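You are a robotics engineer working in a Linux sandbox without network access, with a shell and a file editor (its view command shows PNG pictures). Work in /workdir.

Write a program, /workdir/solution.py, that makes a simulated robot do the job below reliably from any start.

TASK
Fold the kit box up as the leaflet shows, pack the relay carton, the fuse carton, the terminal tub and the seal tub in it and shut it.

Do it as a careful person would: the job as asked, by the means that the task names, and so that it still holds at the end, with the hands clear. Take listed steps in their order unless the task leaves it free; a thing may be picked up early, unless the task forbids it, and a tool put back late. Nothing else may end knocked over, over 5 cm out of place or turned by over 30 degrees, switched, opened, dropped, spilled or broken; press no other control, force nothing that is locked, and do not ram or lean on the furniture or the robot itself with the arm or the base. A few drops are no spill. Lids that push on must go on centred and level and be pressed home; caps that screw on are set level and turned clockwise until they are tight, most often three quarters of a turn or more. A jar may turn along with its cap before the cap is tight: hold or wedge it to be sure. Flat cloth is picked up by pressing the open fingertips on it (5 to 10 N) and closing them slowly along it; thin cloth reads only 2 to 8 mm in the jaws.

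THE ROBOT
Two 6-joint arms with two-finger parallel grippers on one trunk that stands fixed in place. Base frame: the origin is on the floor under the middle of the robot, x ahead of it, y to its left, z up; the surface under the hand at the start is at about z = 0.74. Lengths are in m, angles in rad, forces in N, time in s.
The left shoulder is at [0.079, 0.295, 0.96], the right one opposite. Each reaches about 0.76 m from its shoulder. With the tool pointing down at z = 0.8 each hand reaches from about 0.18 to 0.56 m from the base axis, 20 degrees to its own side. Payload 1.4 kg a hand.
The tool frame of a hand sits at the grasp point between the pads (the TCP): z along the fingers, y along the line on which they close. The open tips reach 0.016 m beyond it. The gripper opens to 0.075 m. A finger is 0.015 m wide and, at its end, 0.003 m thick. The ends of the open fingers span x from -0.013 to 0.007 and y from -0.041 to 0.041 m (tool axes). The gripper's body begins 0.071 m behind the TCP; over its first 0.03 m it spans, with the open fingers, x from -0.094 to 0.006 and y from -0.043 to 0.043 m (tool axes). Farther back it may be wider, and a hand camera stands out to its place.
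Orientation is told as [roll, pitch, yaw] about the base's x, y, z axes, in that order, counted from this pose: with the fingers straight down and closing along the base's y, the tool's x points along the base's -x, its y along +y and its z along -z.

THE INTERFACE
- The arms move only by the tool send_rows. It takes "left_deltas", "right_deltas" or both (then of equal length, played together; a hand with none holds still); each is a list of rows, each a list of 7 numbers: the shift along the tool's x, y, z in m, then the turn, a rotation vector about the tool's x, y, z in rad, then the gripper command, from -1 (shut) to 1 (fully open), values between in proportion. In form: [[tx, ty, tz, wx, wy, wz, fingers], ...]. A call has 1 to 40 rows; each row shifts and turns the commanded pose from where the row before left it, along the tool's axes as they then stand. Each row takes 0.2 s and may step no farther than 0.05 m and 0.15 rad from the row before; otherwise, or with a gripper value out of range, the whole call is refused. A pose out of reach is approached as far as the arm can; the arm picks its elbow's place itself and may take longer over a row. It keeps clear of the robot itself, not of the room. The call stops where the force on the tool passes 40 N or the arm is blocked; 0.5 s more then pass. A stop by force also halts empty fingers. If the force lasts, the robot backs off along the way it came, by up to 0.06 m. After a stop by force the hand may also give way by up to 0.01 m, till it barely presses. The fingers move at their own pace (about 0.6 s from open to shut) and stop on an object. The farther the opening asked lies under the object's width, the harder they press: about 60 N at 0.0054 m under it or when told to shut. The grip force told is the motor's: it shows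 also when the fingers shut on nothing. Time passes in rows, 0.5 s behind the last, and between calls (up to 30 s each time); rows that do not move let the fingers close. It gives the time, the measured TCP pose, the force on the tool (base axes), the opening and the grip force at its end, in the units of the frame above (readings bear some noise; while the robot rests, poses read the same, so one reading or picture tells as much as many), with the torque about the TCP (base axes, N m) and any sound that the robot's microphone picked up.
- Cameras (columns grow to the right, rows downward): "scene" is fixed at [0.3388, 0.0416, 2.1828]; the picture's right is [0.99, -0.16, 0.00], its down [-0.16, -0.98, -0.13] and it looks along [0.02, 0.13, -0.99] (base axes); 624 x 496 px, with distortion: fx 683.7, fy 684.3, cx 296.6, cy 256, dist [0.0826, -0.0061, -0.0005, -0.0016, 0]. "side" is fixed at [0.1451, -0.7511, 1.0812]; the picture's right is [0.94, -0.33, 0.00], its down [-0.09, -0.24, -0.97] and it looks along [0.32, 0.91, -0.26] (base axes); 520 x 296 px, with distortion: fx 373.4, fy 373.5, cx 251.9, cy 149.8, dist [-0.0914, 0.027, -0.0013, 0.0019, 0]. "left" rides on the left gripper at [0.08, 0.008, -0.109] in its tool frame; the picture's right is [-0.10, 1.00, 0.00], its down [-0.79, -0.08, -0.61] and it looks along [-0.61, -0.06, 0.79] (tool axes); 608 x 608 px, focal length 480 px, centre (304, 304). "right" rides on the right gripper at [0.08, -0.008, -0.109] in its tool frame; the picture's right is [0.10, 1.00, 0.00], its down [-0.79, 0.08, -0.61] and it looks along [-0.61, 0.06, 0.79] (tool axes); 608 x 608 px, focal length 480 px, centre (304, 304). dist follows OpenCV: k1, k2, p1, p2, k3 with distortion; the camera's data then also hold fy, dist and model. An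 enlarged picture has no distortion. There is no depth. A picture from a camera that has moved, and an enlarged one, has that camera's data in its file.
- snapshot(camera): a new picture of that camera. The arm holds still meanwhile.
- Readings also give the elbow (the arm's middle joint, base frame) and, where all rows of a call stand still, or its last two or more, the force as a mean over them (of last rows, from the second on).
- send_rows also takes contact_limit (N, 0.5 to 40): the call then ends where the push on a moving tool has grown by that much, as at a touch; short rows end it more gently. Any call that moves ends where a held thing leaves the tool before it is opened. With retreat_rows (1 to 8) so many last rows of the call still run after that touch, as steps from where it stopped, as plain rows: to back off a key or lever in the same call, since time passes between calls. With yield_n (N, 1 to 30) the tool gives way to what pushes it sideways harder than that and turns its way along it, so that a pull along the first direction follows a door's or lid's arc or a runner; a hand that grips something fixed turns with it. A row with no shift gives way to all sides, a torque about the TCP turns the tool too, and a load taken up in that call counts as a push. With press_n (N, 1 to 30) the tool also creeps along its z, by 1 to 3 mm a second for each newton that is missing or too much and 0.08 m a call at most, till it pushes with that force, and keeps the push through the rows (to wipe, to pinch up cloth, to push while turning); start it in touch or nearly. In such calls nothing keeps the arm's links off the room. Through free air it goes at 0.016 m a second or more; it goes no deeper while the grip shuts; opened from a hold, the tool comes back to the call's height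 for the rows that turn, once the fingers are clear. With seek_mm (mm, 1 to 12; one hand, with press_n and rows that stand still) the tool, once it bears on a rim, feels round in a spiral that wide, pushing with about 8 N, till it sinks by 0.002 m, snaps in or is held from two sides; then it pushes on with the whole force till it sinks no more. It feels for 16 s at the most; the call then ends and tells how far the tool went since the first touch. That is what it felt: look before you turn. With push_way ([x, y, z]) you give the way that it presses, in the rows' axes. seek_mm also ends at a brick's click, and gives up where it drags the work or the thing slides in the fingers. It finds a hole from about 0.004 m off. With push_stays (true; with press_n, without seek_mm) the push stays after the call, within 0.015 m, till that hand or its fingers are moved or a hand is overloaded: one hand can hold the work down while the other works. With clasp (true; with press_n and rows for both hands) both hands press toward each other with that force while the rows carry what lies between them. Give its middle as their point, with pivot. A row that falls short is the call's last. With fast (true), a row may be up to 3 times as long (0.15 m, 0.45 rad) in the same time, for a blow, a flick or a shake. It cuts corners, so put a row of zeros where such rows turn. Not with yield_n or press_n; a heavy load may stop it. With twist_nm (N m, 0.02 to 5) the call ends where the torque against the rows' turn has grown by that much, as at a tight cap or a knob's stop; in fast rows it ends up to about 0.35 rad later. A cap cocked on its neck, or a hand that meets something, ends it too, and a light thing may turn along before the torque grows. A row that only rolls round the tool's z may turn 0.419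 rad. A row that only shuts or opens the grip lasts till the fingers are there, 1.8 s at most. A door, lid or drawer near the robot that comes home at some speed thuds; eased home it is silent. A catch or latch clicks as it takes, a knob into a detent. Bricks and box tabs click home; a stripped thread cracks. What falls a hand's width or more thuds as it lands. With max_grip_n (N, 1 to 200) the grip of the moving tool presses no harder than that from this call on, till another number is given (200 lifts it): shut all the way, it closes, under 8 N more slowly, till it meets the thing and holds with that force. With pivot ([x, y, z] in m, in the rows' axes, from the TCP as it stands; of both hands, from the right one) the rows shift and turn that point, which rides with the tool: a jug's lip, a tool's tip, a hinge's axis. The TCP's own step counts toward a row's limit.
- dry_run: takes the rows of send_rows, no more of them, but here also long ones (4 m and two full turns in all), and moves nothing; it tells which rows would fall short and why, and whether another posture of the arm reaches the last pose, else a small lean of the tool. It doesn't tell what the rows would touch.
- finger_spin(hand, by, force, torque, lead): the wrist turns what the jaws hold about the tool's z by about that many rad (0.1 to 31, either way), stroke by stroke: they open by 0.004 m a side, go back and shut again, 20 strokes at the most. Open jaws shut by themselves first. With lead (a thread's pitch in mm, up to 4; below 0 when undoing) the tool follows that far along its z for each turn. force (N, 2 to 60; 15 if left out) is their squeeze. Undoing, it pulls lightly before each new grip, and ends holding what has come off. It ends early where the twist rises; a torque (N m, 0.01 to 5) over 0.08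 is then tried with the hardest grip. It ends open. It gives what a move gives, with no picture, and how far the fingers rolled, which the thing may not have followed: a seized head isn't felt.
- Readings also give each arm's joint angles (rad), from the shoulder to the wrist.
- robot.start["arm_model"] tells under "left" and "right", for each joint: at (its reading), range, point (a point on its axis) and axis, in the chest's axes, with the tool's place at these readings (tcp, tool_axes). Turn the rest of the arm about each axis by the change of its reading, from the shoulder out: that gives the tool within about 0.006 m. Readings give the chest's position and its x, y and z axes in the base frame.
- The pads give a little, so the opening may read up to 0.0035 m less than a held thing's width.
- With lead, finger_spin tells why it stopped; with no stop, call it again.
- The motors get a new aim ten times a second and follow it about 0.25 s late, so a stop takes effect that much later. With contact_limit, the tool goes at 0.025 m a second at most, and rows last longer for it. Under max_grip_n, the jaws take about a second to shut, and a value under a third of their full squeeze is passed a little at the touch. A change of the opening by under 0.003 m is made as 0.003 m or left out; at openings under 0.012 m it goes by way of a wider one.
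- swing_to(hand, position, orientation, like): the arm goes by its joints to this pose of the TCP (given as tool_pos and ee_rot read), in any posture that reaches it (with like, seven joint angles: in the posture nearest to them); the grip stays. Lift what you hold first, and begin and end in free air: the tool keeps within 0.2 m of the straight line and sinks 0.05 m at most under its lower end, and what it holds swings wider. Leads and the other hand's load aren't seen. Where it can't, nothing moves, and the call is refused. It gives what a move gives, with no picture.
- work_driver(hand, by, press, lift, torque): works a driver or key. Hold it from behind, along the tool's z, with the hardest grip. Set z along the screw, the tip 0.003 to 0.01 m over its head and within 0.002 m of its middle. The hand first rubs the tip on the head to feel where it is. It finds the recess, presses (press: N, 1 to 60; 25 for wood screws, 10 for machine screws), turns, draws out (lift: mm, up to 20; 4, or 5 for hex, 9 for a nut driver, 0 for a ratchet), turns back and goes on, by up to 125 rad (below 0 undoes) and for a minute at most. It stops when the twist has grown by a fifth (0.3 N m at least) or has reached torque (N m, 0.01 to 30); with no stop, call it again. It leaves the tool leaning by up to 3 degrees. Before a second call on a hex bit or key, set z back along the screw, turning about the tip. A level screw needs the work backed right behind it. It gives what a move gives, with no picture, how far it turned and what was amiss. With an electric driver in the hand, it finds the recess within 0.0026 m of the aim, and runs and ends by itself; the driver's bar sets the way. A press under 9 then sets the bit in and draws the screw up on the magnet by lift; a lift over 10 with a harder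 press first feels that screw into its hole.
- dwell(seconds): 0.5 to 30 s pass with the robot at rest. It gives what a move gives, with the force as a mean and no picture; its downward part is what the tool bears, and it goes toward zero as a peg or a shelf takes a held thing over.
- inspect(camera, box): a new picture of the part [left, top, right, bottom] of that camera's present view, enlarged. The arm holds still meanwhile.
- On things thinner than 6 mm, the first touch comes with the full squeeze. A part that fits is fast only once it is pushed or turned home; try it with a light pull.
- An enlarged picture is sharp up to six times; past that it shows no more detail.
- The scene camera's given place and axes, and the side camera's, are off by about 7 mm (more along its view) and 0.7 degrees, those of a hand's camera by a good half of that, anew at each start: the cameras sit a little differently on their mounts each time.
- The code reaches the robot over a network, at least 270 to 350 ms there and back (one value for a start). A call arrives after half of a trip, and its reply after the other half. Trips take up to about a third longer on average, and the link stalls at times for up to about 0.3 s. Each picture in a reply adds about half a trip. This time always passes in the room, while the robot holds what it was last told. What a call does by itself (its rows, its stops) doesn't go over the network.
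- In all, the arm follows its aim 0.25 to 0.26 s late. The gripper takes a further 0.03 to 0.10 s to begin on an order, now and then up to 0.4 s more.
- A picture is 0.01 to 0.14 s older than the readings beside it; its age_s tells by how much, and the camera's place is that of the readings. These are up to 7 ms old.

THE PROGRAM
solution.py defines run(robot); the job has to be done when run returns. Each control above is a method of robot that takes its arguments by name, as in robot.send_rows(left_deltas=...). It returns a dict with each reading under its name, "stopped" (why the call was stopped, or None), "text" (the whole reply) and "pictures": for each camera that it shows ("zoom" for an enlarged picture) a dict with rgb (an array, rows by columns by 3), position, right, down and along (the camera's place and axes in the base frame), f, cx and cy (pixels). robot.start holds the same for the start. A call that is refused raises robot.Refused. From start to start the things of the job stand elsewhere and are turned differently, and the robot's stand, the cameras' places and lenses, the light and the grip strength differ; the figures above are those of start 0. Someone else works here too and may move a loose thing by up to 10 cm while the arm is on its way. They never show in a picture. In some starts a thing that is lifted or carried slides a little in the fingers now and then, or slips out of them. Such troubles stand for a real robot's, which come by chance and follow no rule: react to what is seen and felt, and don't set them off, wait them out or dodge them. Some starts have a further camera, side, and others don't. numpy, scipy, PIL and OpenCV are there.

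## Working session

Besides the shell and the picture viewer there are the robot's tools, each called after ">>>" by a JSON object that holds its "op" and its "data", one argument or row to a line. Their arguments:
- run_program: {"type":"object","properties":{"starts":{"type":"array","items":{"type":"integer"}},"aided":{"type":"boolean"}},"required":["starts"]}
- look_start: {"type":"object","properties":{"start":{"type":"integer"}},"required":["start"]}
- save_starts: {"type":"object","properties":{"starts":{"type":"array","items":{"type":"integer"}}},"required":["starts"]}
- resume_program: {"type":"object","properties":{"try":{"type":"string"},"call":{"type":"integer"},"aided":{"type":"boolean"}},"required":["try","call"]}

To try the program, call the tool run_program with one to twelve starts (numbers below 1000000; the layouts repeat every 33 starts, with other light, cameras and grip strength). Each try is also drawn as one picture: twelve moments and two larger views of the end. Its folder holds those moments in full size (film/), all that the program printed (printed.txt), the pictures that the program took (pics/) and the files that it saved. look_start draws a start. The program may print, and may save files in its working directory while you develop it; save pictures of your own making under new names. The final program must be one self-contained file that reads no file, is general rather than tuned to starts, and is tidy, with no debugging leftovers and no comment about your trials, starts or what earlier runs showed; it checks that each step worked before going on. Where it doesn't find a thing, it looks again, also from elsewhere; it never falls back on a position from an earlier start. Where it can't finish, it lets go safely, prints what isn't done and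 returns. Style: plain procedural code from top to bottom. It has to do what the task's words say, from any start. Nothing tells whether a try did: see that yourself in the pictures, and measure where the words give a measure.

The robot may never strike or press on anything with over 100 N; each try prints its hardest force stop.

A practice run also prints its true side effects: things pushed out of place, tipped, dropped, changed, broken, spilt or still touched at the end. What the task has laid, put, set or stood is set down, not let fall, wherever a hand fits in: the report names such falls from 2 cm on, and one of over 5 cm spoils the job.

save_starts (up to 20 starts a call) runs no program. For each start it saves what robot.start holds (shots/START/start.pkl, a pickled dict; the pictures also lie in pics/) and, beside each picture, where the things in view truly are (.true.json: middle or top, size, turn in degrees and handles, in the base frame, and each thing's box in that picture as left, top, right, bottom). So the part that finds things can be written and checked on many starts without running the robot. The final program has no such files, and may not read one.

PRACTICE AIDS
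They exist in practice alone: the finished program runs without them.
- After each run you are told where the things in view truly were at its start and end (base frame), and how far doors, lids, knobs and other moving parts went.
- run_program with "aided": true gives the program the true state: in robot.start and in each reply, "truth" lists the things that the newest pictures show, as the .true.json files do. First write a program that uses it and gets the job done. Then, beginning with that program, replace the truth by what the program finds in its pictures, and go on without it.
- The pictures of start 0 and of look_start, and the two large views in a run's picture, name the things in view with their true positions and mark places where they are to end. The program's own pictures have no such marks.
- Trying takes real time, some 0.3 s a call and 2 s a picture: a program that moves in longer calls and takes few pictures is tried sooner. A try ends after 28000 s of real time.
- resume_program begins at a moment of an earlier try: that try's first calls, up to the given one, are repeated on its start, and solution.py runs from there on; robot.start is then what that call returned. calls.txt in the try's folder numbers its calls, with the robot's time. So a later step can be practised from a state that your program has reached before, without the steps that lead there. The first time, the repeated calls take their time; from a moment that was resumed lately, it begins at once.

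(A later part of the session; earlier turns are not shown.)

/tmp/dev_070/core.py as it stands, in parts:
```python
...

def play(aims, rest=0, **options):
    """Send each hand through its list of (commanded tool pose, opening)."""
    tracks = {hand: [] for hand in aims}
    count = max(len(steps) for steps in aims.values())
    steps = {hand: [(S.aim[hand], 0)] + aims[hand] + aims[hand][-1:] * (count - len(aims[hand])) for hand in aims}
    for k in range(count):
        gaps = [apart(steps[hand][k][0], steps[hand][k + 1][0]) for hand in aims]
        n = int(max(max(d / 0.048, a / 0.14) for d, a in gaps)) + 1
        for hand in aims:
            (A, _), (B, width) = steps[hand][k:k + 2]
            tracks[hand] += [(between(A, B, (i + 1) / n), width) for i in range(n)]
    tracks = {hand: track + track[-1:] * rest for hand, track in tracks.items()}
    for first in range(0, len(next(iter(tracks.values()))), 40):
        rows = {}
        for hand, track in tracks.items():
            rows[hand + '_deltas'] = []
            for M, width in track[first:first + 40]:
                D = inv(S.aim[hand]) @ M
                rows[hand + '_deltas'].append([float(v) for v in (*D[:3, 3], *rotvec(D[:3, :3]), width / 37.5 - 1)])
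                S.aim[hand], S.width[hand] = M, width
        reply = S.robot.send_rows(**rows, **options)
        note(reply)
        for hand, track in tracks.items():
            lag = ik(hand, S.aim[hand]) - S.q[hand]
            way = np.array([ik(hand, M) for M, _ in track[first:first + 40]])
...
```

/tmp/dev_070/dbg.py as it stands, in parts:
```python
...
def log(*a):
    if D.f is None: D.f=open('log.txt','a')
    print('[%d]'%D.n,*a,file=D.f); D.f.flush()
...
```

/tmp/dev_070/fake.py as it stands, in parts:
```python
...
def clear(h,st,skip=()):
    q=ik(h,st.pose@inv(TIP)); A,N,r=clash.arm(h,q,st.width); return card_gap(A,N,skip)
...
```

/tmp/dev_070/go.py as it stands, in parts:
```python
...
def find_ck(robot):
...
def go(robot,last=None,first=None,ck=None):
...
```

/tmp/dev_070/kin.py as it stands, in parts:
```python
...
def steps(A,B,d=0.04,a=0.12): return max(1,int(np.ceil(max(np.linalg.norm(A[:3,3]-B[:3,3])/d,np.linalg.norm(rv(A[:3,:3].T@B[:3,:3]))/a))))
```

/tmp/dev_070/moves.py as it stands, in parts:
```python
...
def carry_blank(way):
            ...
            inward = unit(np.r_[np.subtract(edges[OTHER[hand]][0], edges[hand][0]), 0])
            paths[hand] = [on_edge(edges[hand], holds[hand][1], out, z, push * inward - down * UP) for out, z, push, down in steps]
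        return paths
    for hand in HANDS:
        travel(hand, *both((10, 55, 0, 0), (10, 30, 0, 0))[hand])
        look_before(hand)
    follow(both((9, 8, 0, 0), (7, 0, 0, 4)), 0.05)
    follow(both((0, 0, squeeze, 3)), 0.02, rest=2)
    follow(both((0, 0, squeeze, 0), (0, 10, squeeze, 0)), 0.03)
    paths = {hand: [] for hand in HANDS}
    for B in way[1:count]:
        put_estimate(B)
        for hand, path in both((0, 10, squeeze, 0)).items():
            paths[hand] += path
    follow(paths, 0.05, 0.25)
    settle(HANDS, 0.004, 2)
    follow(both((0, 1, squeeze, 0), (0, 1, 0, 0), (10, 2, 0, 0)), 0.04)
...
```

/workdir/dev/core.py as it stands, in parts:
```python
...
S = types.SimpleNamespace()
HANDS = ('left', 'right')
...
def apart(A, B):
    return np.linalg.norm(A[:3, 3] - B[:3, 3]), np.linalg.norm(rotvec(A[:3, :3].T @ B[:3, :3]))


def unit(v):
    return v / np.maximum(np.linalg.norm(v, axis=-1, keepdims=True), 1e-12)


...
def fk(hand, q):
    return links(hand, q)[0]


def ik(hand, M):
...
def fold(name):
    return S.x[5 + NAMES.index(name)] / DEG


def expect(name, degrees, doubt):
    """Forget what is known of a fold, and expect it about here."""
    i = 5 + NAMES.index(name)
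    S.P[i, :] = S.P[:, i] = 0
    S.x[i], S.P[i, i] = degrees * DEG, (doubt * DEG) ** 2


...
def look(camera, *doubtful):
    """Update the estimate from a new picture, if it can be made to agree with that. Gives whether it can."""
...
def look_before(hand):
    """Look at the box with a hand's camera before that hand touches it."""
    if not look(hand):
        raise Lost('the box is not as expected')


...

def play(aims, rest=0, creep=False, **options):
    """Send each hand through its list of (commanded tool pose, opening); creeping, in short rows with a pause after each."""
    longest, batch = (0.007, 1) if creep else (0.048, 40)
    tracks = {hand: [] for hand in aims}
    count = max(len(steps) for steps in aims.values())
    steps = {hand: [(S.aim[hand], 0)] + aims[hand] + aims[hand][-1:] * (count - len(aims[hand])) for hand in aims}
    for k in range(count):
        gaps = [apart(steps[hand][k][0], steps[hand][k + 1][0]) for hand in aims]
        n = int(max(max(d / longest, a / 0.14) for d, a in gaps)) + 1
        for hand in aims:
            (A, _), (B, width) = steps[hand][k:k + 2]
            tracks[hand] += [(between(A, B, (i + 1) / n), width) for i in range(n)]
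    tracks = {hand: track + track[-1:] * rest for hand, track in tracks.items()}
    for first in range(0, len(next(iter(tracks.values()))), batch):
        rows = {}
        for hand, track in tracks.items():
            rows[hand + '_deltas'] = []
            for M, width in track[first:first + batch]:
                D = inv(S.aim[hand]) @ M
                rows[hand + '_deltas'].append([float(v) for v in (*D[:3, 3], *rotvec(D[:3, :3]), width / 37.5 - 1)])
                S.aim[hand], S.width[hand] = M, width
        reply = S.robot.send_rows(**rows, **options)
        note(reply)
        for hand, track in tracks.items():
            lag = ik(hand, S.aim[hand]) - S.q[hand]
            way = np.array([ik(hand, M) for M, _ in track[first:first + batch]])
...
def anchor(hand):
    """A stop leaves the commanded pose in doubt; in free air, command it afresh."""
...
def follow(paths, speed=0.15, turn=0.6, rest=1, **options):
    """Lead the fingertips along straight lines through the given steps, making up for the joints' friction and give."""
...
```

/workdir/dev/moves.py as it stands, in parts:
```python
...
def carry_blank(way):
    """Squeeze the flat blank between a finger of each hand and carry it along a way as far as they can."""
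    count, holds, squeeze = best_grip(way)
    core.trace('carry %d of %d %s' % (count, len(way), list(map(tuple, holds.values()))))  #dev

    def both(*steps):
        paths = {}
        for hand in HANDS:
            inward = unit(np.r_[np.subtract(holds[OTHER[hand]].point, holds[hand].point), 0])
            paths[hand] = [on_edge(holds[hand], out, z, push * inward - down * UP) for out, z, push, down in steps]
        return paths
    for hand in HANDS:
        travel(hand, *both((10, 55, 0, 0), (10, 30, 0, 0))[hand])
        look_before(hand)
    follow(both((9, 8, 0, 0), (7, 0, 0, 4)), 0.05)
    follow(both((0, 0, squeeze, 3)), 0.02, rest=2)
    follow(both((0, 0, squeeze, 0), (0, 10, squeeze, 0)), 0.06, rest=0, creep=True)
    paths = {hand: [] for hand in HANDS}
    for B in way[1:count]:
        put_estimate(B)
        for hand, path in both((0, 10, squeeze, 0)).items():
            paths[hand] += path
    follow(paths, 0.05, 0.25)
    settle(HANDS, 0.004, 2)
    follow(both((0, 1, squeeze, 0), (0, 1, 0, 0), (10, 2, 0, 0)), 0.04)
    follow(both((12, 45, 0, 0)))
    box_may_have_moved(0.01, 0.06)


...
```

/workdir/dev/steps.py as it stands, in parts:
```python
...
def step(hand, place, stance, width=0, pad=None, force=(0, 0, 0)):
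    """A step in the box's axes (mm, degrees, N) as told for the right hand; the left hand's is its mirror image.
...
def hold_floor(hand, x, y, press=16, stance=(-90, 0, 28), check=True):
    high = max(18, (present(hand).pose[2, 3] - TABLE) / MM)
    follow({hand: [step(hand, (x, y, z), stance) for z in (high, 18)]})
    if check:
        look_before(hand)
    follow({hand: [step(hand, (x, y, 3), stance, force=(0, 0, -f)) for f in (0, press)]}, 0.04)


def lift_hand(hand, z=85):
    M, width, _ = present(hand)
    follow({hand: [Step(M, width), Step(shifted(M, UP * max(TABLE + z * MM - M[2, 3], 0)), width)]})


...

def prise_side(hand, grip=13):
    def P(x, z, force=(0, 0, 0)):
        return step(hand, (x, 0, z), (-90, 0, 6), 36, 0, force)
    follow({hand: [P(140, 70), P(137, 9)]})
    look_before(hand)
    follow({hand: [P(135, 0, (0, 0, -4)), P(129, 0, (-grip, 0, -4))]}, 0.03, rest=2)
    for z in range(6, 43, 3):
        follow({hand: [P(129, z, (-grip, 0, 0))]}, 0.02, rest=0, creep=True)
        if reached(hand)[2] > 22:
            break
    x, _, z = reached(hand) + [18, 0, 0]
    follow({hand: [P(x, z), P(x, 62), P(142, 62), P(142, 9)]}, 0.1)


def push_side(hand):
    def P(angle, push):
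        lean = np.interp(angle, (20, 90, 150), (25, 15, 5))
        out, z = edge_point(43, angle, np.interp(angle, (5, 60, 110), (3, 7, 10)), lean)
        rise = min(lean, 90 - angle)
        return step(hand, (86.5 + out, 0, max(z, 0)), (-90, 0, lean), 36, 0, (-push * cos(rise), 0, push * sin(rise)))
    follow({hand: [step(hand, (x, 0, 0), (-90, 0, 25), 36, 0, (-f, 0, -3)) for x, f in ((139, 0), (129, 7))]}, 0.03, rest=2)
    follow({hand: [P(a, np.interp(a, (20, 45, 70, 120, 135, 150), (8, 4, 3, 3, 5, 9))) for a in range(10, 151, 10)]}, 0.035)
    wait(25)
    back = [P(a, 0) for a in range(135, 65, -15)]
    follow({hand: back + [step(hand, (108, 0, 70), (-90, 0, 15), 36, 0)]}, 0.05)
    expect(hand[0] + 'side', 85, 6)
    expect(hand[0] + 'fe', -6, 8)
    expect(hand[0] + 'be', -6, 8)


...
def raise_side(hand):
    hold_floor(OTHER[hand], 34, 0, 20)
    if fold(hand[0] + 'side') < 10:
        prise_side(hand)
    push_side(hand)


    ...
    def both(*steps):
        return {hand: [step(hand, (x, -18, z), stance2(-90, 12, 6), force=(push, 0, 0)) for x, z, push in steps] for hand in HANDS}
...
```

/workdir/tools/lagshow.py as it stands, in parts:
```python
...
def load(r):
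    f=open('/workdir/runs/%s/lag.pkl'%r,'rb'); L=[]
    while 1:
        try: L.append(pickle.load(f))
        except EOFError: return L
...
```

```bash
cd /workdir; cat tools/lagshow.py; cat > /tmp/lag2.py <<'E'
import sys,pickle,re,glob; sys.path.insert(0,'/workdir/dev')
from core import *
np.set_printoptions(precision=3,suppress=True,linewidth=200)
rows=[]
for d in sorted(glob.glob('/workdir/runs/07*')):
    try: f=open(d+'/lag.pkl','rb')
    except: continue
    bl={int(m.group(1)):m.group(2) for m in re.finditer(r'\[(\d+)\] STOPPED[^\n]*\((\w+) hand\): the arm was blocked',open(d+'/log.txt').read())}
    prev=None
    while True:
        try: n,aim,q,r=pickle.load(f)
        except EOFError: break
        for h in HANDS:
            M=fk(h,q[h]); e=aim[h][:3,3]-M[:3,3]; a=apart(M,aim[h])[1]
            mv=np.linalg.norm(aim[h][:3,3]-prev[0][h][:3,3]) if prev else 0
            mt=np.linalg.norm(M[:3,3]-fk(h,prev[1][h])[:3,3]) if prev else 0
            rows.append((d.split('/')[-1],n,h,bl.get(n)==h,np.linalg.norm(e),a,np.linalg.norm(r[h+'_wrist_force']),e,np.array(r[h+'_wrist_force']),ik(h,aim[h])-q[h],mv,mt))
        prev=aim,q
pickle.dump(rows,open('/tmp/lagrows.pkl','wb'))
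for r in rows:
    if r[3] or (r[0][:3] in('072','073') and r[4]>0.045 and r[10]>1e-5 and r[1]<200): print(r[0],r[1],r[2][0],'B' if r[3] else '-','lag %.0f ang %.3f F %.1f'%(r[4]*1000,r[5],r[6]),(r[7]*1000).round(),r[8],r[9],'mv %.0f %.1f'%(r[10]*1000,r[11]*1000))
E
python /tmp/lag2.py
```

```text
# lagshow.py run:from:to:hand ...
import sys,pickle,numpy as np
sys.path.insert(0,'/workdir/dev')
from core import *
np.set_printoptions(precision=3,suppress=True,linewidth=200)
def load(r):
    f=open('/workdir/runs/%s/lag.pkl'%r,'rb'); L=[]
    while 1:
        try: L.append(pickle.load(f))
        except EOFError: return L
for arg in sys.argv[1:]:
    r,a,b,h=arg.split(':')
    for n,aim,q,rep in load(r):
        if int(a)<=n<=int(b):
            d=apart(aim[h],fk(h,q[h])); print(r[4:],n,'%.0fmm %.2f'%(d[0]*1000,d[1]),'lag',ik(h,aim[h])-q[h],'q',q[h],rep[h+'_wrist_force'])
070_start1 172 l B lag 113 ang 0.380 F 1.8 [ -7. -96.  58.] [ 1.5  0.6 -0.9] [-0.067 -0.057 -0.046 -0.181  0.249 -0.073] mv 49 9.9
070_start1 192 l B lag 111 ang 0.377 F 1.3 [ -9. -96.  55.] [ 0.5  0.  -1.2] [-0.07  -0.055 -0.034 -0.192  0.247 -0.073] mv 49 10.4
070_start1 212 l B lag 114 ang 0.395 F 1.9 [ -9. -99.  57.] [-1.4  1.2 -0.6] [-0.067 -0.052 -0.043 -0.19   0.268 -0.077] mv 49 13.1
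071_start1 176 l B lag 109 ang 0.375 F 0.8 [-10. -97.  49.] [-0.4 -0.6 -0.3] [-0.072 -0.039 -0.04  -0.196  0.251 -0.071] mv 41 10.7
071_start1 196 l B lag 111 ang 0.377 F 0.8 [-10. -98.  50.] [0.2 0.8 0.1] [-0.072 -0.04  -0.042 -0.193  0.253 -0.072] mv 41 11.0
071_start1 216 l B lag 111 ang 0.373 F 1.3 [-11. -98.  50.] [ 1.1  0.1 -0.6] [-0.076 -0.038 -0.047 -0.186  0.248 -0.071] mv 41 11.9
071_start7 114 r B lag 82 ang 0.299 F 1.1 [66. 30. 40.] [-0.2  1.1  0.1] [-0.013 -0.034 -0.031 -0.222  0.043  0.048] mv 96 116.5
071_start7 156 l B lag 93 ang 0.315 F 1.3 [ 67. -40.  50.] [ 0.  -0.6 -1.1] [ 0.02  -0.047 -0.048 -0.205 -0.06  -0.036] mv 38 6.2
073_start1 149 l - lag 126 ang 0.353 F 21.6 [-42.  77. -91.] [ 1.1 -1.4 21.5] [-0.002  0.132  0.079  0.098 -0.189  0.047] mv 141 25.2
073_start1 152 r - lag 66 ang 0.262 F 15.7 [31. 57. 10.] [ -4.7 -13.6   6.4] [ 0.05   0.014 -0.023 -0.155 -0.204  0.056] mv 80 15.6
073_start1 153 r - lag 69 ang 0.273 F 14.0 [33. 59. 15.] [ -4.5 -12.4   4.7] [ 0.05  -0.001 -0.024 -0.15  -0.21   0.059] mv 6 0.5
073_start1 154 r - lag 72 ang 0.286 F 12.6 [34. 60. 21.] [  0.3 -12.6  -0.3] [ 0.049 -0.015 -0.025 -0.145 -0.219  0.058] mv 6 0.8
073_start1 155 r - lag 76 ang 0.300 F 13.5 [36. 61. 26.] [ -3.  -13.1  -1.1] [ 0.048 -0.029 -0.026 -0.14  -0.228  0.057] mv 6 0.6
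073_start1 156 r - lag 78 ang 0.305 F 13.3 [37. 62. 29.] [ -2.  -12.9  -2.5] [ 0.048 -0.037 -0.029 -0.134 -0.231  0.058] mv 4 0.2
073_start1 157 r - lag 79 ang 0.308 F 12.9 [37. 63. 30.] [  0.  -11.8  -5.2] [ 0.048 -0.038 -0.031 -0.133 -0.233  0.059] mv 4 2.6
073_start1 158 r - lag 78 ang 0.307 F 14.4 [37. 62. 31.] [ -3.2 -13.8  -2.7] [ 0.046 -0.038 -0.033 -0.129 -0.233  0.056] mv 3 2.4
073_start1 159 r - lag 78 ang 0.303 F 12.9 [37. 62. 30.] [ -2.6 -12.   -3.9] [ 0.047 -0.036 -0.034 -0.128 -0.23   0.058] mv 3 3.6
073_start1 160 r - lag 78 ang 0.304 F 12.6 [36. 62. 32.] [ -2.6 -11.6  -4.3] [ 0.046 -0.039 -0.037 -0.119 -0.233  0.056] mv 3 1.4
073_start1 161 r - lag 78 ang 0.298 F 12.3 [36. 61. 32.] [ -3.5 -10.8  -4.8] [ 0.046 -0.038 -0.039 -0.115 -0.228  0.059] mv 3 2.9
073_start1 162 r - lag 75 ang 0.298 F 12.1 [35. 59. 30.] [ -3.8 -11.   -3.2] [ 0.041 -0.031 -0.039 -0.118 -0.231  0.05 ] mv 3 5.4
073_start1 163 r - lag 72 ang 0.287 F 12.0 [35. 57. 28.] [ -5.9 -10.3  -1.8] [ 0.04  -0.027 -0.034 -0.125 -0.22   0.055] mv 3 6.0
073_start1 176 r - lag 74 ang 0.243 F 22.9 [-44. -38. -45.] [ 0.8  2.4 22.8] [-0.005  0.089  0.054  0.032  0.178 -0.048] mv 85 18.2
073_start1 179 l - lag 77 ang 0.262 F 16.2 [-16. -74.  11.] [-0.9 15.3  5.3] [-0.069  0.017 -0.016 -0.177  0.185 -0.051] mv 93 17.7
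073_start1 180 l - lag 79 ang 0.270 F 13.7 [-16. -76.  16.] [ 3.3 12.6  4.2] [-0.069  0.009 -0.018 -0.174  0.19  -0.053] mv 6 0.8
073_start1 181 l - lag 82 ang 0.281 F 13.6 [-16. -77.  21.] [ 2.  13.3  1.7] [-0.069 -0.001 -0.018 -0.174  0.195 -0.053] mv 6 0.4
073_start1 182 l B lag 95 ang 0.331 F 1.7 [-15. -89.  28.] [ 0.1  1.1 -1.3] [-0.074 -0.01  -0.022 -0.197  0.232 -0.067] mv 6 10.3
073_start1 198 r - lag 73 ang 0.242 F 22.0 [-44. -37. -45.] [ 1.8  1.7 21.9] [-0.002  0.092  0.05   0.034  0.177 -0.049] mv 84 18.5
073_start1 205 l B lag 99 ang 0.340 F 2.7 [-15. -92.  33.] [ 2.6 -0.3 -0.6] [-0.076 -0.021 -0.021 -0.198  0.234 -0.069] mv 6 10.5
073_start1 228 l B lag 99 ang 0.339 F 1.2 [-13. -92.  34.] [ 0.8  0.9 -0.2] [-0.075 -0.016 -0.031 -0.195  0.232 -0.07 ] mv 6 10.2
```

```bash
cd /workdir; cat > /tmp/lag3.py <<'E'
import pickle,numpy as np
np.set_printoptions(precision=3,suppress=True,linewidth=200)
R=pickle.load(open('/tmp/lagrows.pkl','rb'))
R=[r for r in R if not r[3] and r[10]>1e-4]
for lo in range(40,130,5):
    s=sorted([r for r in R if lo<=r[4]*1000<lo+5],key=lambda r:r[6])
    print(lo,len(s),['%.1f'%r[6] for r in s[:8]],[(r[0][4:],r[1],r[2][0]) for r in s[:2]])
E
python /tmp/lag3.py; grep -n "" runs/072_start1/log.txt | cut -c1-200 | head -40
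```

```text
40 47 ['4.1', '4.9', '4.9', '5.0', '5.2', '5.5', '5.8', '5.9'] [('start51', 165, 'r'), ('start51', 185, 'r')]
45 38 ['4.3', '4.7', '5.8', '5.9', '6.5', '6.8', '6.9', '6.9'] [('start9', 96, 'r'), ('start60', 114, 'l')]
50 20 ['3.4', '5.2', '5.5', '6.1', '6.2', '6.6', '6.8', '7.0'] [('start9', 96, 'l'), ('start50', 114, 'l')]
55 33 ['1.9', '5.0', '5.1', '5.5', '5.6', '5.7', '5.9', '6.1'] [('start7', 156, 'r'), ('start41', 264, 'l')]
60 25 ['5.9', '6.0', '6.0', '6.0', '6.3', '6.4', '6.4', '6.8'] [('start11', 271, 'l'), ('start4', 256, 'l')]
65 39 ['6.4', '6.6', '6.7', '6.7', '6.9', '7.2', '7.5', '7.6'] [('start51', 164, 'l'), ('start5', 264, 'l')]
70 68 ['1.2', '5.4', '7.1', '7.8', '8.0', '8.1', '8.9', '10.9'] [('start7', 114, 'l'), ('start13', 137, 'l')]
75 69 ['9.1', '9.4', '9.6', '10.6', '11.0', '11.1', '11.7', '11.8'] [('start50', 182, 'l'), ('start43', 192, 'l')]
80 71 ['8.3', '8.9', '10.3', '10.9', '11.7', '11.8', '11.8', '11.8'] [('start7', 179, 'l'), ('start15', 149, 'l')]
85 69 ['10.5', '11.0', '11.3', '11.9', '11.9', '12.0', '12.0', '12.0'] [('start51', 183, 'l'), ('start11', 171, 'l')]
90 84 ['11.6', '11.7', '11.8', '11.9', '12.0', '12.2', '12.2', '12.2'] [('start7', 246, 'l'), ('start51', 247, 'l')]
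95 13 ['13.2', '18.0', '20.2', '21.3', '22.4', '22.6', '23.1', '23.8'] [('start4', 152, 'l'), ('start15', 185, 'l')]
100 8 ['23.4', '23.8', '24.1', '24.5', '24.7', '25.4', '26.1', '26.4'] [('start43', 157, 'l'), ('start3', 238, 'r')]
105 16 ['21.9', '22.4', '22.5', '22.9', '23.0', '23.3', '23.7', '23.9'] [('start45', 147, 'l'), ('start9', 147, 'l')]
110 22 ['21.5', '22.2', '22.4', '22.4', '22.4', '22.4', '22.5', '22.8'] [('start35', 305, 'l'), ('start60', 146, 'l')]
115 13 ['21.2', '22.4', '22.7', '22.8', '22.8', '23.0', '23.1', '23.4'] [('start45', 308, 'l'), ('start60', 420, 'l')]
120 7 ['21.2', '21.4', '21.9', '22.1', '22.6', '22.9', '23.2'] [('start3', 311, 'l'), ('start5', 309, 'l')]
125 12 ['20.6', '20.9', '21.6', '21.6', '21.7', '21.7', '21.8', '22.7'] [('start9', 317, 'l'), ('start1', 149, 'l')]grep: runs/072_start1/log.txt: No such file or directory
```

```bash
cd /workdir; cat > solution.py <<'E'
import sys; sys.path.insert(0,'/workdir/dev')
from go import *
from steps import *
def run(robot):
    p,name=find_ck(robot); load(robot,p)
    hand='left'
    def P(x, z, force=(0, 0, 0)):
        return step(hand, (x, 0, z), (-90, 0, 6), 36, 0, force)
    def lag(): return '%.0f'%(apart(S.aim[hand],fk(hand,S.q[hand]))[0]*1000)
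    first=True
    for tag,grip,mode in (('16 creep',16,'c'),('10 creep',10,'c'),('13 long',13,'l'),('19 creep',19,'c'),('7 creep',7,'c'),('13 rest',13,'r')):
        log('VARIANT',tag)
        try:
            hold_floor('right', 34, 0, 20, check=first)
            follow({hand: [P(140, 50), P(137, 9)]})
            if first: look_before(hand)
            first=False
            follow({hand: [P(135, 0, (0, 0, -4)), P(129, 0, (-grip, 0, -4))]}, 0.03, rest=2); log('lag',lag())
            if mode=='c':
                for z in (6,9,12):
                    follow({hand: [P(129, z, (-grip, 0, 0))]}, 0.02, rest=0, creep=True); log('lag',lag())
            elif mode=='l':
                follow({hand: [P(129, 14, (-grip, 0, 0))]}, 0.02, rest=0); log('lag',lag())
            else:
                follow({hand: [P(129, 6, (-grip, 0, 0))]}, 0.02, rest=8); log('lag',lag())
            follow({hand: [P(129, 0, (-grip, 0, -3)),P(137,2),P(140,20)]}, 0.04)
            log('RESULT',tag,'ok')
        except Lost as e:
            log('RESULT',tag,'lost'); S.goal.clear()
            for h in HANDS: lift_hand(h,30); anchor(h)
E
```

```text
(no output)
```

>>> {"op": "resume_program", "data": {
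  "try": "071_start1",
  "call": 146,
  "aided": true
}}

```text
start 1: the program ran to its end; ended at 366 s after 64 calls; force stops 0; side effects: none; picture: runs/074_start1/film.png
truly, at the start (base frame, m): kit box middle [0.365, -0.138, 0.741], turned -94.0 degrees; relay carton middle [0.379, 0.165, 0.755], turned 36.0 degrees; kit box inside top [0.367, -0.138, 0.743], turned -94.0 degrees; fuse carton middle [0.418, 0.097, 0.75], turned 164.0 degrees; terminal tub middle [0.453, -0.335, 0.753], turned -108.0 degrees; seal tub middle [0.36, -0.313, 0.751], turned 23.0 degrees; kit box right side middle [0.358, -0.246, 0.741], turned to 0.0 degrees (shut 90.0, open 0.0); kit box right front ear middle [0.268, -0.24, 0.741], turned to -0.0 degrees (shut 90.0, open 0.0); kit box right back ear middle [0.446, -0.251, 0.741], turned to 0.0 degrees (shut 90.0, open 0.0); kit box front wall middle [0.277, -0.132, 0.741], turned to -0.0 degrees (shut 90.0, open 0.0); kit box right lid wing middle [0.533, -0.247, 0.741], turned to 0.0 degrees (shut 90.0, open 0.0); kit box back wall middle [0.453, -0.144, 0.741], turned to -0.0 degrees (shut 90.0, open 0.0); kit box wall top middle [0.252, -0.131, 0.741], turned to -0.0 degrees (shut 90.0, open 0.0); kit box inner wall middle [0.228, -0.129, 0.741], turned to 0.0 degrees (shut 90.0, open 0.0); kit box lid middle [0.536, -0.149, 0.741], turned to -0.0 degrees (shut 90.0, open 0.0); kit box left side middle [0.372, -0.03, 0.741], turned to 0.0 degrees (shut 90.0, open 0.0)
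truly, at the end (base frame, m): kit box middle [0.382, -0.127, 0.742], turned -102.0 degrees; relay carton middle [0.414, 0.242, 0.755], turned -9.0 degrees; kit box inside top [0.384, -0.128, 0.743], turned -102.0 degrees; fuse carton middle [0.45, 0.315, 0.75], turned -178.0 degrees; terminal tub middle [0.427, -0.4, 0.753], turned -33.0 degrees; seal tub middle [0.373, -0.524, 0.751], turned 68.0 degrees; kit box left side middle [0.404, -0.021, 0.742], turned to 0.0 degrees (shut 90.0, open 0.0); kit box right side middle [0.359, -0.233, 0.742], turned to 0.0 degrees (shut 90.0, open 0.0); kit box left front ear middle [0.316, -0.003, 0.742], turned to 0.1 degrees (shut 90.0, open 0.0); kit box left back ear middle [0.49, -0.04, 0.742], turned to 0.0 degrees (shut 90.0, open 0.0); kit box back wall middle [0.468, -0.146, 0.742], turned to 0.0 degrees (shut 90.0, open 0.0); kit box front wall middle [0.296, -0.109, 0.742], turned to 0.0 degrees (shut 90.0, open 0.0); kit box right back ear middle [0.445, -0.251, 0.742], turned to 0.1 degrees (shut 90.0, open 0.0); kit box right front ear middle [0.271, -0.214, 0.742], turned to 0.0 degrees (shut 90.0, open 0.0); kit box wall top middle [0.271, -0.104, 0.742], turned to -0.0 degrees (shut 90.0, open 0.0); kit box inner wall middle [0.247, -0.099, 0.742], turned to -0.0 degrees (shut 90.0, open 0.0)
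truly, parts that move: kit box right side turns from 90 (shut) to 0 (open) degrees: 0 at the start, 0 to 0 on the way, 0 at the end; kit box right front ear turns from 90 (shut) to 0 (open) degrees: -0 at the start, -0 to -0 on the way, 0 at the end; kit box right back ear turns from 90 (shut) to 0 (open) degrees: 0 at the start, 0 to 0.1 on the way, 0.1 at the end; kit box front wall turns from 90 (shut) to 0 (open) degrees: -0 at the start, -0 to -0 on the way, 0 at the end; kit box right lid wing turns from 90 (shut) to 0 (open) degrees: 0 at the start, 0 to 0 on the way, -0 at the end; kit box back wall turns from 90 (shut) to 0 (open) degrees: -0 at the start, -0.1 to -0 on the way, 0 at the end; kit box wall top turns from 90 (shut) to 0 (open) degrees: -0 at the start, -0 to -0 on the way, -0 at the end; kit box inner wall turns from 90 (shut) to 0 (open) degrees: 0 at the start, 0 to 0 on the way, -0 at the end
```

```bash
cd /workdir; grep -E "VARIANT|RESULT|lag|run L|STOPPED" runs/074_start1/log.txt | cut -c1-120
```

```text
[146] VARIANT 16 creep
[150] run L[-119.2   -0.    10.7] e[-0.1 -0.  -0.2] F[-3 -4  2] w36 |  (383 -126 741 y-102 t0)
[152] run L[-103.4   -0.5    3. ] e[ 7.7 -0.5  1.1] F[-20  -4   6] w37 |  (383 -126 741 y-102 t0)
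[152] lag 97
[154] STOPPED stopped in row 1 (left hand): the arm was blocked (hand on something outside); the commanded pose is now t
[154] RESULT 16 creep lost
[158] VARIANT 10 creep
[161] run L[-115.8   -2.9   11.5] e[ 3.3 -2.9  0.6] F[1 2 1] w36 |  (383 -126 741 y-102 t0)
[162] run L[-105.8   -3.3    2.7] e[ 5.3 -3.3  0.9] F[-11  -2   5] w36 |  (383 -126 741 y-102 t0)
[162] lag 59
[166] STOPPED stopped in row 1 (left hand): the arm was blocked (hand on something outside); the commanded pose is now t
[166] RESULT 10 creep lost
[170] VARIANT 13 long
[173] run L[-115.1   -2.1   11.5] e[ 4.  -2.1  0.6] F[ 0 -1  2] w36 |  (383 -126 741 y-102 t0)
[174] run L[-104.5   -1.8    2.7] e[ 6.6 -1.8  0.8] F[-16  -6   5] w37 |  (383 -126 741 y-102 t0)
[174] lag 77
[175] STOPPED stopped in row 4 (left hand): the arm was blocked (hand on something outside); the commanded pose is now t
[175] RESULT 13 long lost
[179] VARIANT 19 creep
[182] run L[-114.1   -0.4   14.2] e[ 5.  -0.4  3.4] F[ 1 -1  1] w36 |  (383 -127 741 y-102 t0)
[183] run L[-100.9   -2.3    3.1] e[10.2 -2.3  1.2] F[-21  -6   4] w37 |  (383 -127 741 y-102 t0)
[183] lag 118
[184] STOPPED stopped in row 1 (left hand): the arm was blocked (hand on something outside); the commanded pose is now t
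[184] RESULT 19 creep lost
[188] VARIANT 7 creep
[191] run L[-114.7   -1.7   11.9] e[ 4.4 -1.7  1. ] F[-1 -1  2] w36 |  (382 -127 741 y-102 t0)
[192] run L[-106.9   -3.4    2.2] e[ 4.2 -3.4  0.3] F[-11  -3   4] w36 |  (382 -127 741 y-102 t0)
[192] lag 40
[198] run L[-106.2   -2.4    6.6] e[ 4.9 -2.4 -1.3] F[-9 -3 -1] w36 | lside=4 (382 -127 741 y-102 t0)
[198] lag 56
[199] run L[-106.    -1.7    7.2] e[ 5.1 -1.7 -3.6] F[-6  3 -1] w36 | lside=4 (382 -127 741 y-102 t0)
[199] lag 56
[200] run L[-106.    -1.8    7.4] e[ 5.1 -1.8 -6.5] F[-7  2 -2] w36 | lside=5 (382 -127 741 y-102 t0)
[200] lag 56
[201] run L[-120.7   -1.8   18.5] e[ 1.4 -1.8 -3.4] F[ 1  0 -2] w36 |  (382 -127 741 y-102 t0)
[201] RESULT 7 creep ok
[201] VARIANT 13 rest
[204] run L[-118.6    1.1   12.2] e[0.5 1.1 1.3] F[-1  2  1] w36 |  (382 -127 741 y-102 t0)
[205] run L[-103.6   -2.1    2.5] e[ 7.5 -2.1  0.6] F[-15  -4   5] w37 |  (382 -127 741 y-102 t0)
[205] lag 76
[206] STOPPED stopped in row 10 (left hand): the arm was blocked (hand on something outside); the commanded pose is now 
[206] RESULT 13 rest lost
```

```bash
cd /workdir; cat > /tmp/lag4.py <<'E'
import sys,pickle,re,glob; sys.path.insert(0,'/workdir/dev')
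from core import *
np.set_printoptions(precision=2,suppress=True,linewidth=220)
rows=[]
for d in sorted(glob.glob('/workdir/runs/07*')):
    try: f=open(d+'/lag.pkl','rb')
    except: continue
    T=open(d+'/log.txt').read()
    bl={int(m.group(1)):m.group(2) for m in re.finditer(r'\[(\d+)\] STOPPED[^\n]*\((\w+) hand\): the arm was blocked',T)}
    tags={int(m.group(1)):m.group(2) for m in re.finditer(r'\[(\d+)\] (\w+) [LR]\[',T)}
    prev=None
    while True:
        try: n,aim,q,r=pickle.load(f)
        except EOFError: break
        for h in HANDS:
            if not prev: continue
            b=bl.get(n)==h
            qq=prev[1][h] if b else q[h]; F=np.array((prev[2] if b else r)[h+'_wrist_force'])
            M=fk(h,qq); e=aim[h][:3,3]-M[:3,3]
            dv=aim[h][:3,3]-prev[0][h][:3,3]; mt=fk(h,qq)[:3,3]-fk(h,prev[1][h])[:3,3]
            if np.linalg.norm(dv)>1e-4 and np.linalg.norm(e)>0.04 and n not in bl or b: rows.append((d.split('/')[-1],n,h,b,e,dv,mt,F,ik(h,aim[h])-qq,qq,tags.get(n,'')))
        prev=aim,q,r
pickle.dump(rows,open('/tmp/lagrows2.pkl','wb'))
def show(r): print(r[0],r[1],r[2][0],'B' if r[3] else '-',r[10][:6],'e',(r[4]*1000).round(),'dv',(r[5]*1000).round(),'mt',(r[6]*1000).round(),'e.d %.0f'%(r[4]@unit(r[5])*1000),'F',r[7].round(),r[8],'q',r[9])
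for r in rows:
    if r[3] and r[0][:3] in('074',) or r[3] and 'start7' in r[0]: show(r)
print()
seen=set()
for r in rows:
    if not r[3] and r[10].startswith('prise') and r[2]=='left' and r[5][2]>0.012 and r[0] not in seen and np.linalg.norm(r[5])<0.06: show(r); seen.add(r[0])
E
python /tmp/lag4.py
```

```text
071_start7 114 r B  e [-43. -11.  44.] dv [-79. -55.   1.] mt [0. 0. 0.] e.d 42 F [-4. -7. -2.] [ 0.1  -0.46  0.69 -0.53  0.21  0.86] q [ 0.5   0.8   0.05 -1.04 -0.14  0.99]
071_start7 156 l B  e [ 61. -39.  51.] dv [ 11. -12.  35.] mt [0. 0. 0.] e.d 75 F [-11.   7.  10.] [ 0.02 -0.05 -0.05 -0.18 -0.04 -0.03] q [-0.79  0.53  0.56 -1.31 -0.05 -1.89]
074_start1 154 l B  e [-22. -95.  31.] dv [ 1. -2.  6.] mt [0. 0. 0.] e.d 55 F [ 1. 18.  4.] [-0.09 -0.01 -0.02 -0.21  0.24 -0.07] q [-0.71  1.01 -0.39 -0.79  0.1  -0.59]
074_start1 166 l B  e [ -8. -65.  27.] dv [ 1. -2.  6.] mt [0. 0. 0.] e.d 43 F [ 2. 10.  1.] [-0.06 -0.03 -0.01 -0.14  0.15 -0.04] q [-0.71  1.02 -0.39 -0.78  0.1  -0.59]
074_start1 175 l B  e [-12. -86.  58.] dv [  5. -11.  47.] mt [0. 0. 0.] e.d 75 F [-2. 17.  5.] [-0.07 -0.06 -0.05 -0.14  0.21 -0.06] q [-0.71  1.01 -0.38 -0.8   0.1  -0.59]
074_start1 184 l B  e [ -28. -111.   38.] dv [ 1. -1.  5.] mt [0. 0. 0.] e.d 58 F [-1. 22.  4.] [-0.1   0.   -0.04 -0.24  0.29 -0.08] q [-0.72  1.01 -0.38 -0.81  0.11 -0.59]
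074_start1 206 l B  e [-11. -86.  50.] dv [  5. -12.  39.] mt [0. 0. 0.] e.d 71 F [-0. 16.  5.] [-0.07 -0.04 -0.04 -0.15  0.21 -0.05] q [-0.71  1.01 -0.38 -0.8   0.1  -0.59]

070_start11 167 l - prise_ e [ -5. -82.  40.] dv [ 4. -9. 44.] mt [ 1. -0.  7.] e.d 55 F [ 2. 14. -4.] [-0.07 -0.04 -0.05 -0.11  0.22 -0.05] q [-0.57  0.97 -0.31 -0.72  0.13 -0.4 ]
070_start13 274 l - prise_ e [  3. -81.  40.] dv [ 3. -8. 43.] mt [ 0. -1.  7.] e.d 55 F [ 4. 12. -3.] [-0.07 -0.04 -0.04 -0.11  0.22 -0.06] q [-0.46  1.04 -0.42 -0.63  0.17 -0.38]
070_start15 145 l - prise_ e [-10. -84.  43.] dv [  3. -10.  45.] mt [ 1. -1.  8.] e.d 59 F [ 3. 14. -3.] [-0.07 -0.05 -0.03 -0.15  0.22 -0.06] q [-0.66  1.05 -0.46 -0.65  0.12 -0.52]
070_start16 170 l - prise_ e [ -1. -84.  34.] dv [ 4. -8. 44.] mt [ 1. -1. 11.] e.d 48 F [11.  8. -4.] [-0.07 -0.04 -0.03 -0.13  0.23 -0.06] q [-0.51  1.05 -0.47 -0.58  0.1  -0.38]
070_start3 167 l - prise_ e [  8. -82.  40.] dv [ 5. -9. 44.] mt [ 1. -1. 10.] e.d 56 F [ 8.  8. -3.] [-0.07 -0.04 -0.04 -0.13  0.22 -0.06] q [-0.46  0.95 -0.28 -0.74  0.12 -0.42]
070_start4 152 l - prise_ e [-14. -84.  43.] dv [ 3. -9. 45.] mt [ 1. -0.  5.] e.d 57 F [ 4. 12. -4.] [-0.07 -0.05 -0.02 -0.14  0.22 -0.06] q [-0.69  1.1  -0.55 -0.59  0.1  -0.46]
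070_start5 160 l - prise_ e [ -4. -82.  40.] dv [ 3. -8. 44.] mt [ 0. -0.  6.] e.d 54 F [ 2. 13. -4.] [-0.07 -0.04 -0.04 -0.12  0.22 -0.06] q [-0.57  1.02 -0.4  -0.64  0.14 -0.4 ]
070_start9 171 l - prise_ e [ -6. -81.  43.] dv [ 4. -9. 44.] mt [ 1. -0.  7.] e.d 58 F [ 2. 14. -4.] [-0.07 -0.04 -0.04 -0.12  0.22 -0.06] q [-0.59  0.99 -0.34 -0.72  0.14 -0.42]
071_start35 154 l - prise_ e [  6. -84.  35.] dv [ 4. -9. 35.] mt [ 1. -0.  3.] e.d 54 F [ 3. 11. -2.] [-0.08 -0.03 -0.04 -0.13  0.22 -0.06] q [-0.42  1.06 -0.46 -0.61  0.12 -0.47]
071_start41 171 l - prise_ e [  7. -83.  35.] dv [ 4. -9. 35.] mt [ 1. -1.  2.] e.d 54 F [-1. 14. -2.] [-0.07 -0.03 -0.05 -0.13  0.22 -0.06] q [-0.47  1.05 -0.42 -0.63  0.14 -0.44]
071_start43 185 l - prise_ e [  3. -82.  32.] dv [ 3. -8. 33.] mt [ 0. -1.  2.] e.d 51 F [ 7. 10. -3.] [-0.07 -0.04 -0.02 -0.13  0.22 -0.06] q [-0.42  1.05 -0.43 -0.6   0.14 -0.39]
071_start45 175 l - prise_ e [  9. -81.  39.] dv [ 5. -9. 35.] mt [ 0. -0.  2.] e.d 59 F [-2. 15. -3.] [-0.07 -0.04 -0.03 -0.14  0.22 -0.06] q [-0.44  0.97 -0.29 -0.74  0.14 -0.5 ]
071_start50 175 l - prise_ e [  2. -82.  35.] dv [ 4. -9. 35.] mt [ 0. -0.  2.] e.d 54 F [ 1. 13. -3.] [-0.07 -0.03 -0.04 -0.11  0.23 -0.06] q [-0.43  1.05 -0.43 -0.64  0.13 -0.38]
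071_start51 245 l - prise_ e [  8. -84.  40.] dv [  6. -10.  36.] mt [ 1. -0.  6.] e.d 62 F [ 6. 10. -3.] [-0.07 -0.04 -0.03 -0.15  0.23 -0.06] q [-0.47  0.94 -0.24 -0.8   0.11 -0.48]
071_start60 173 l - prise_ e [-16. -86.  38.] dv [  4. -10.  37.] mt [ 0. -0.  4.] e.d 58 F [-5. 20. -1.] [-0.07 -0.04 -0.02 -0.16  0.23 -0.06] q [-0.69  1.11 -0.56 -0.61  0.09 -0.43]
071_start63 168 l - prise_ e [-10. -85.  39.] dv [  2. -10.  36.] mt [ 0. -1.  2.] e.d 59 F [ 2. 16. -4.] [-0.07 -0.04 -0.03 -0.15  0.22 -0.06] q [-0.69  1.07 -0.49 -0.63  0.12 -0.46]
071_start7 240 l - prise_ e [  9. -80.  39.] dv [  6. -10.  36.] mt [ 1. -1.  3.] e.d 60 F [-0. 14. -4.] [-0.06 -0.03 -0.04 -0.13  0.22 -0.06] q [-0.45  0.93 -0.22 -0.83  0.15 -0.42]
```

```bash
cd /workdir; ls runs/074_start1 runs/074_start1/film; python - <<'E'
import pickle,sys; sys.path.insert(0,'dev')
from core import *
st=pickle.load(open('runs/071_start1/ck_make_ready.pkl','rb'))[1]
print(st['stand'].round(3),st['edge'])
E
```

```text
runs/074_start1:
calls.txt
film
film.png
lag.pkl
log.txt
ov
pics
printed.txt
solution.py

runs/074_start1/film:
00_258s.png
01_273s.png
02_273s.png
03_289s.png
04_305s.png
05_305s.png
06_323s.png
07_323s.png
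08_341s.png
09_361s.png
10_361s.png
11_366s.png
[[ 0.97   0.242  0.     0.569]
 [-0.242  0.97   0.     0.024]
 [ 0.     0.     1.     0.74 ]
 [ 0.     0.     0.     1.   ]] 0.2025
```

View /workdir/runs/074_start1/film.png

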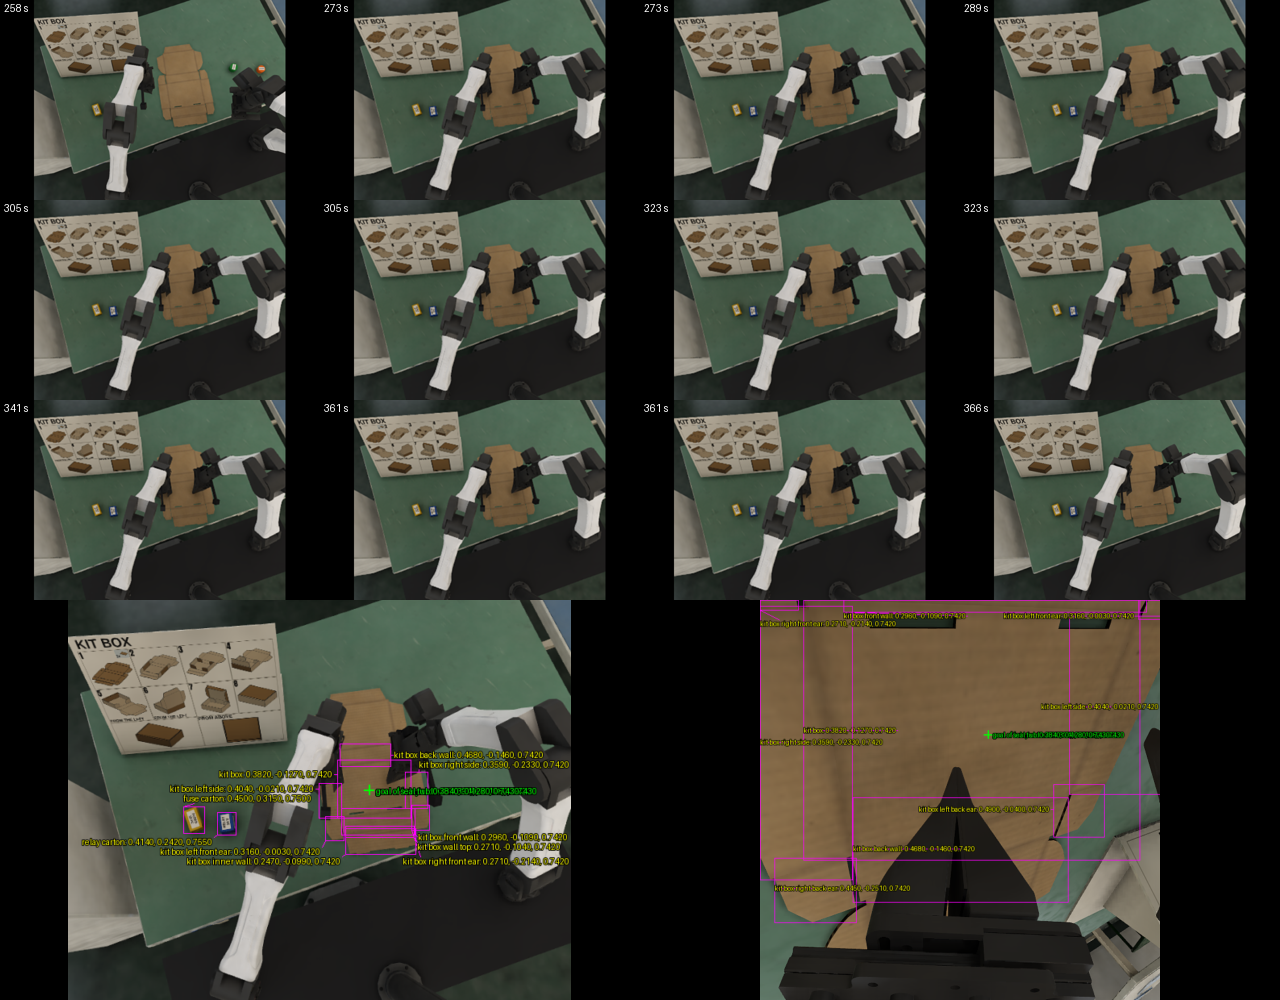

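```bash
cd /workdir; python - <<'E'
import re,glob
# commanded z at which the adaptive lift ended, and what it reached
for d in sorted(glob.glob('runs/071_*')+glob.glob('runs/070_*')):
    L=[l for l in open(d+'/log.txt') if ' prise_side ' in l]
    out=[]
    for a,b in zip(L,L[1:]):
        m=re.search(r'side ([LR])\[(.*?)\] e\[(.*?)\]',a); n=re.search(r'side ([LR])\[(.*?)\] e\[(.*?)\]',b)
        z=float(m.group(2).split()[2]); e=float(m.group(3).split()[2]); x2=abs(float(n.group(2).split()[0]))
        if z>21.5 and x2>115 and m.group(1)==n.group(1):
            k=m.group(1).lower()+'side='; g=lambda s:(re.search(k+r'(\d+)',s) or [0,'0'])[1]
            out.append('%s cmd%.0f got%.0f a%s r%s'%(m.group(1),z-e-1.9,z-1.9,g(a),g(b)))
    print(d[5:],out)
E
```

```text
070_start1 ['R cmd21 got20 a26 r8']
070_start11 ['R cmd21 got22 a28 r8', 'L cmd27 got22 a27 r11']
070_start13 ['R cmd24 got24 a30 r10', 'L cmd27 got22 a28 r9']
070_start15 ['R cmd21 got21 a26 r8', 'L cmd27 got31 a42 r27']
070_start16 ['R cmd24 got25 a32 r11', 'L cmd24 got36 a54 r34']
070_start3 ['R cmd27 got28 a37 r16', 'L cmd27 got24 a31 r11']
070_start4 ['R cmd21 got20 a26 r8', 'L cmd27 got21 a24 r8']
070_start5 ['R cmd24 got25 a33 r12', 'L cmd27 got24 a30 r10']
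070_start7 []
070_start9 ['R cmd24 got28 a38 r15', 'L cmd30 got45 a76 r27']
071_start1 ['R cmd24 got24 a31 r11']
071_start35 ['R cmd27 got23 a30 r11', 'L cmd27 got23 a30 r10']
071_start41 ['R cmd24 got21 a27 r8', 'L cmd27 got29 a39 r29']
071_start43 ['R cmd27 got27 a38 r14', 'L cmd27 got29 a37 r17']
071_start45 ['R cmd27 got27 a36 r13', 'L cmd27 got25 a31 r10']
071_start47 []
071_start50 ['R cmd27 got25 a33 r12', 'L cmd27 got26 a35 r13']
071_start51 ['R cmd27 got27 a37 r14', 'L cmd27 got26 a35 r12']
071_start55 []
071_start60 ['R cmd24 got24 a32 r11', 'L cmd30 got36 a52 r33']
071_start63 ['R cmd24 got24 a31 r10', 'L cmd27 got22 a27 r12']
071_start7 ['R cmd24 got22 a29 r9', 'L cmd27 got21 a23 r6']
```

```bash
cd /workdir; python - <<'E'
p='dev/steps.py'; s=open(p).read()
a=s.index('def prise_side'); b=s.index('def push_side')
s=s[:a]+'''def prise_side(hand):
    """Lift a side wall by friction on its edge, higher each time, until it stays clear of the bench."""
    def P(x, z, force=(0, 0, 0)):
        return step(hand, (x, 0, z), (-90, 0, 6), 36, 0, force)
    name = hand[0] + 'side'
    follow({hand: [P(140, 70), P(137, 9)]})
    look_before(hand)
    for top in (27, 33, 39):
        if fold(name) > 6:
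            return
        follow({hand: [P(135, 0, (0, 0, -4)), P(129, 0, (-13, 0, -4))]}, 0.03, rest=2)
        lift = [P(129, min(z, top), (-13, 0, 0)) for z in range(6, top + 12, 3)]
        follow({hand: lift + [P(121, top - 3), P(121, 62), P(142, 62), P(142, 9)]}, 0.1)
        expect(name, 12, 6)
        look(hand, name)


'''+s[b:]
s=s.replace('''    if fold(hand[0] + 'side') < 10:
        prise_side(hand)
''','''    if fold(hand[0] + 'side') < 10:
        prise_side(hand)
''')
open(p,'w').write(s)
p='dev/core.py'; s=open(p).read()
s=s.replace('''def play(aims, rest=0, creep=False, **options):
    """Send each hand through its list of (commanded tool pose, opening); creeping, in short rows with a pause after each."""
    longest, batch = (0.007, 1) if creep else (0.048, 40)
''','''def play(aims, rest=0, **options):
    """Send each hand through its list of (commanded tool pose, opening)."""
''')
s=s.replace("max(d / longest, a / 0.14)","max(d / 0.048, a / 0.14)").replace("values()))), batch):","values()))), 40):").replace("first + batch]","first + 40]")
open(p,'w').write(s)
p='dev/moves.py'; s=open(p).read()
s=s.replace("follow(both((0, 0, squeeze, 0), (0, 10, squeeze, 0)), 0.06, rest=0, creep=True)","follow(both((0, 0, squeeze, 0), (0, 10, squeeze, 0)), 0.03)")
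open(p,'w').write(s)
E
cat > solution.py <<'E'
import sys; sys.path.insert(0,'/workdir/dev')
from go import *
def run(robot): go(robot,'fold_sides')
E
```

```text
(no output)
```

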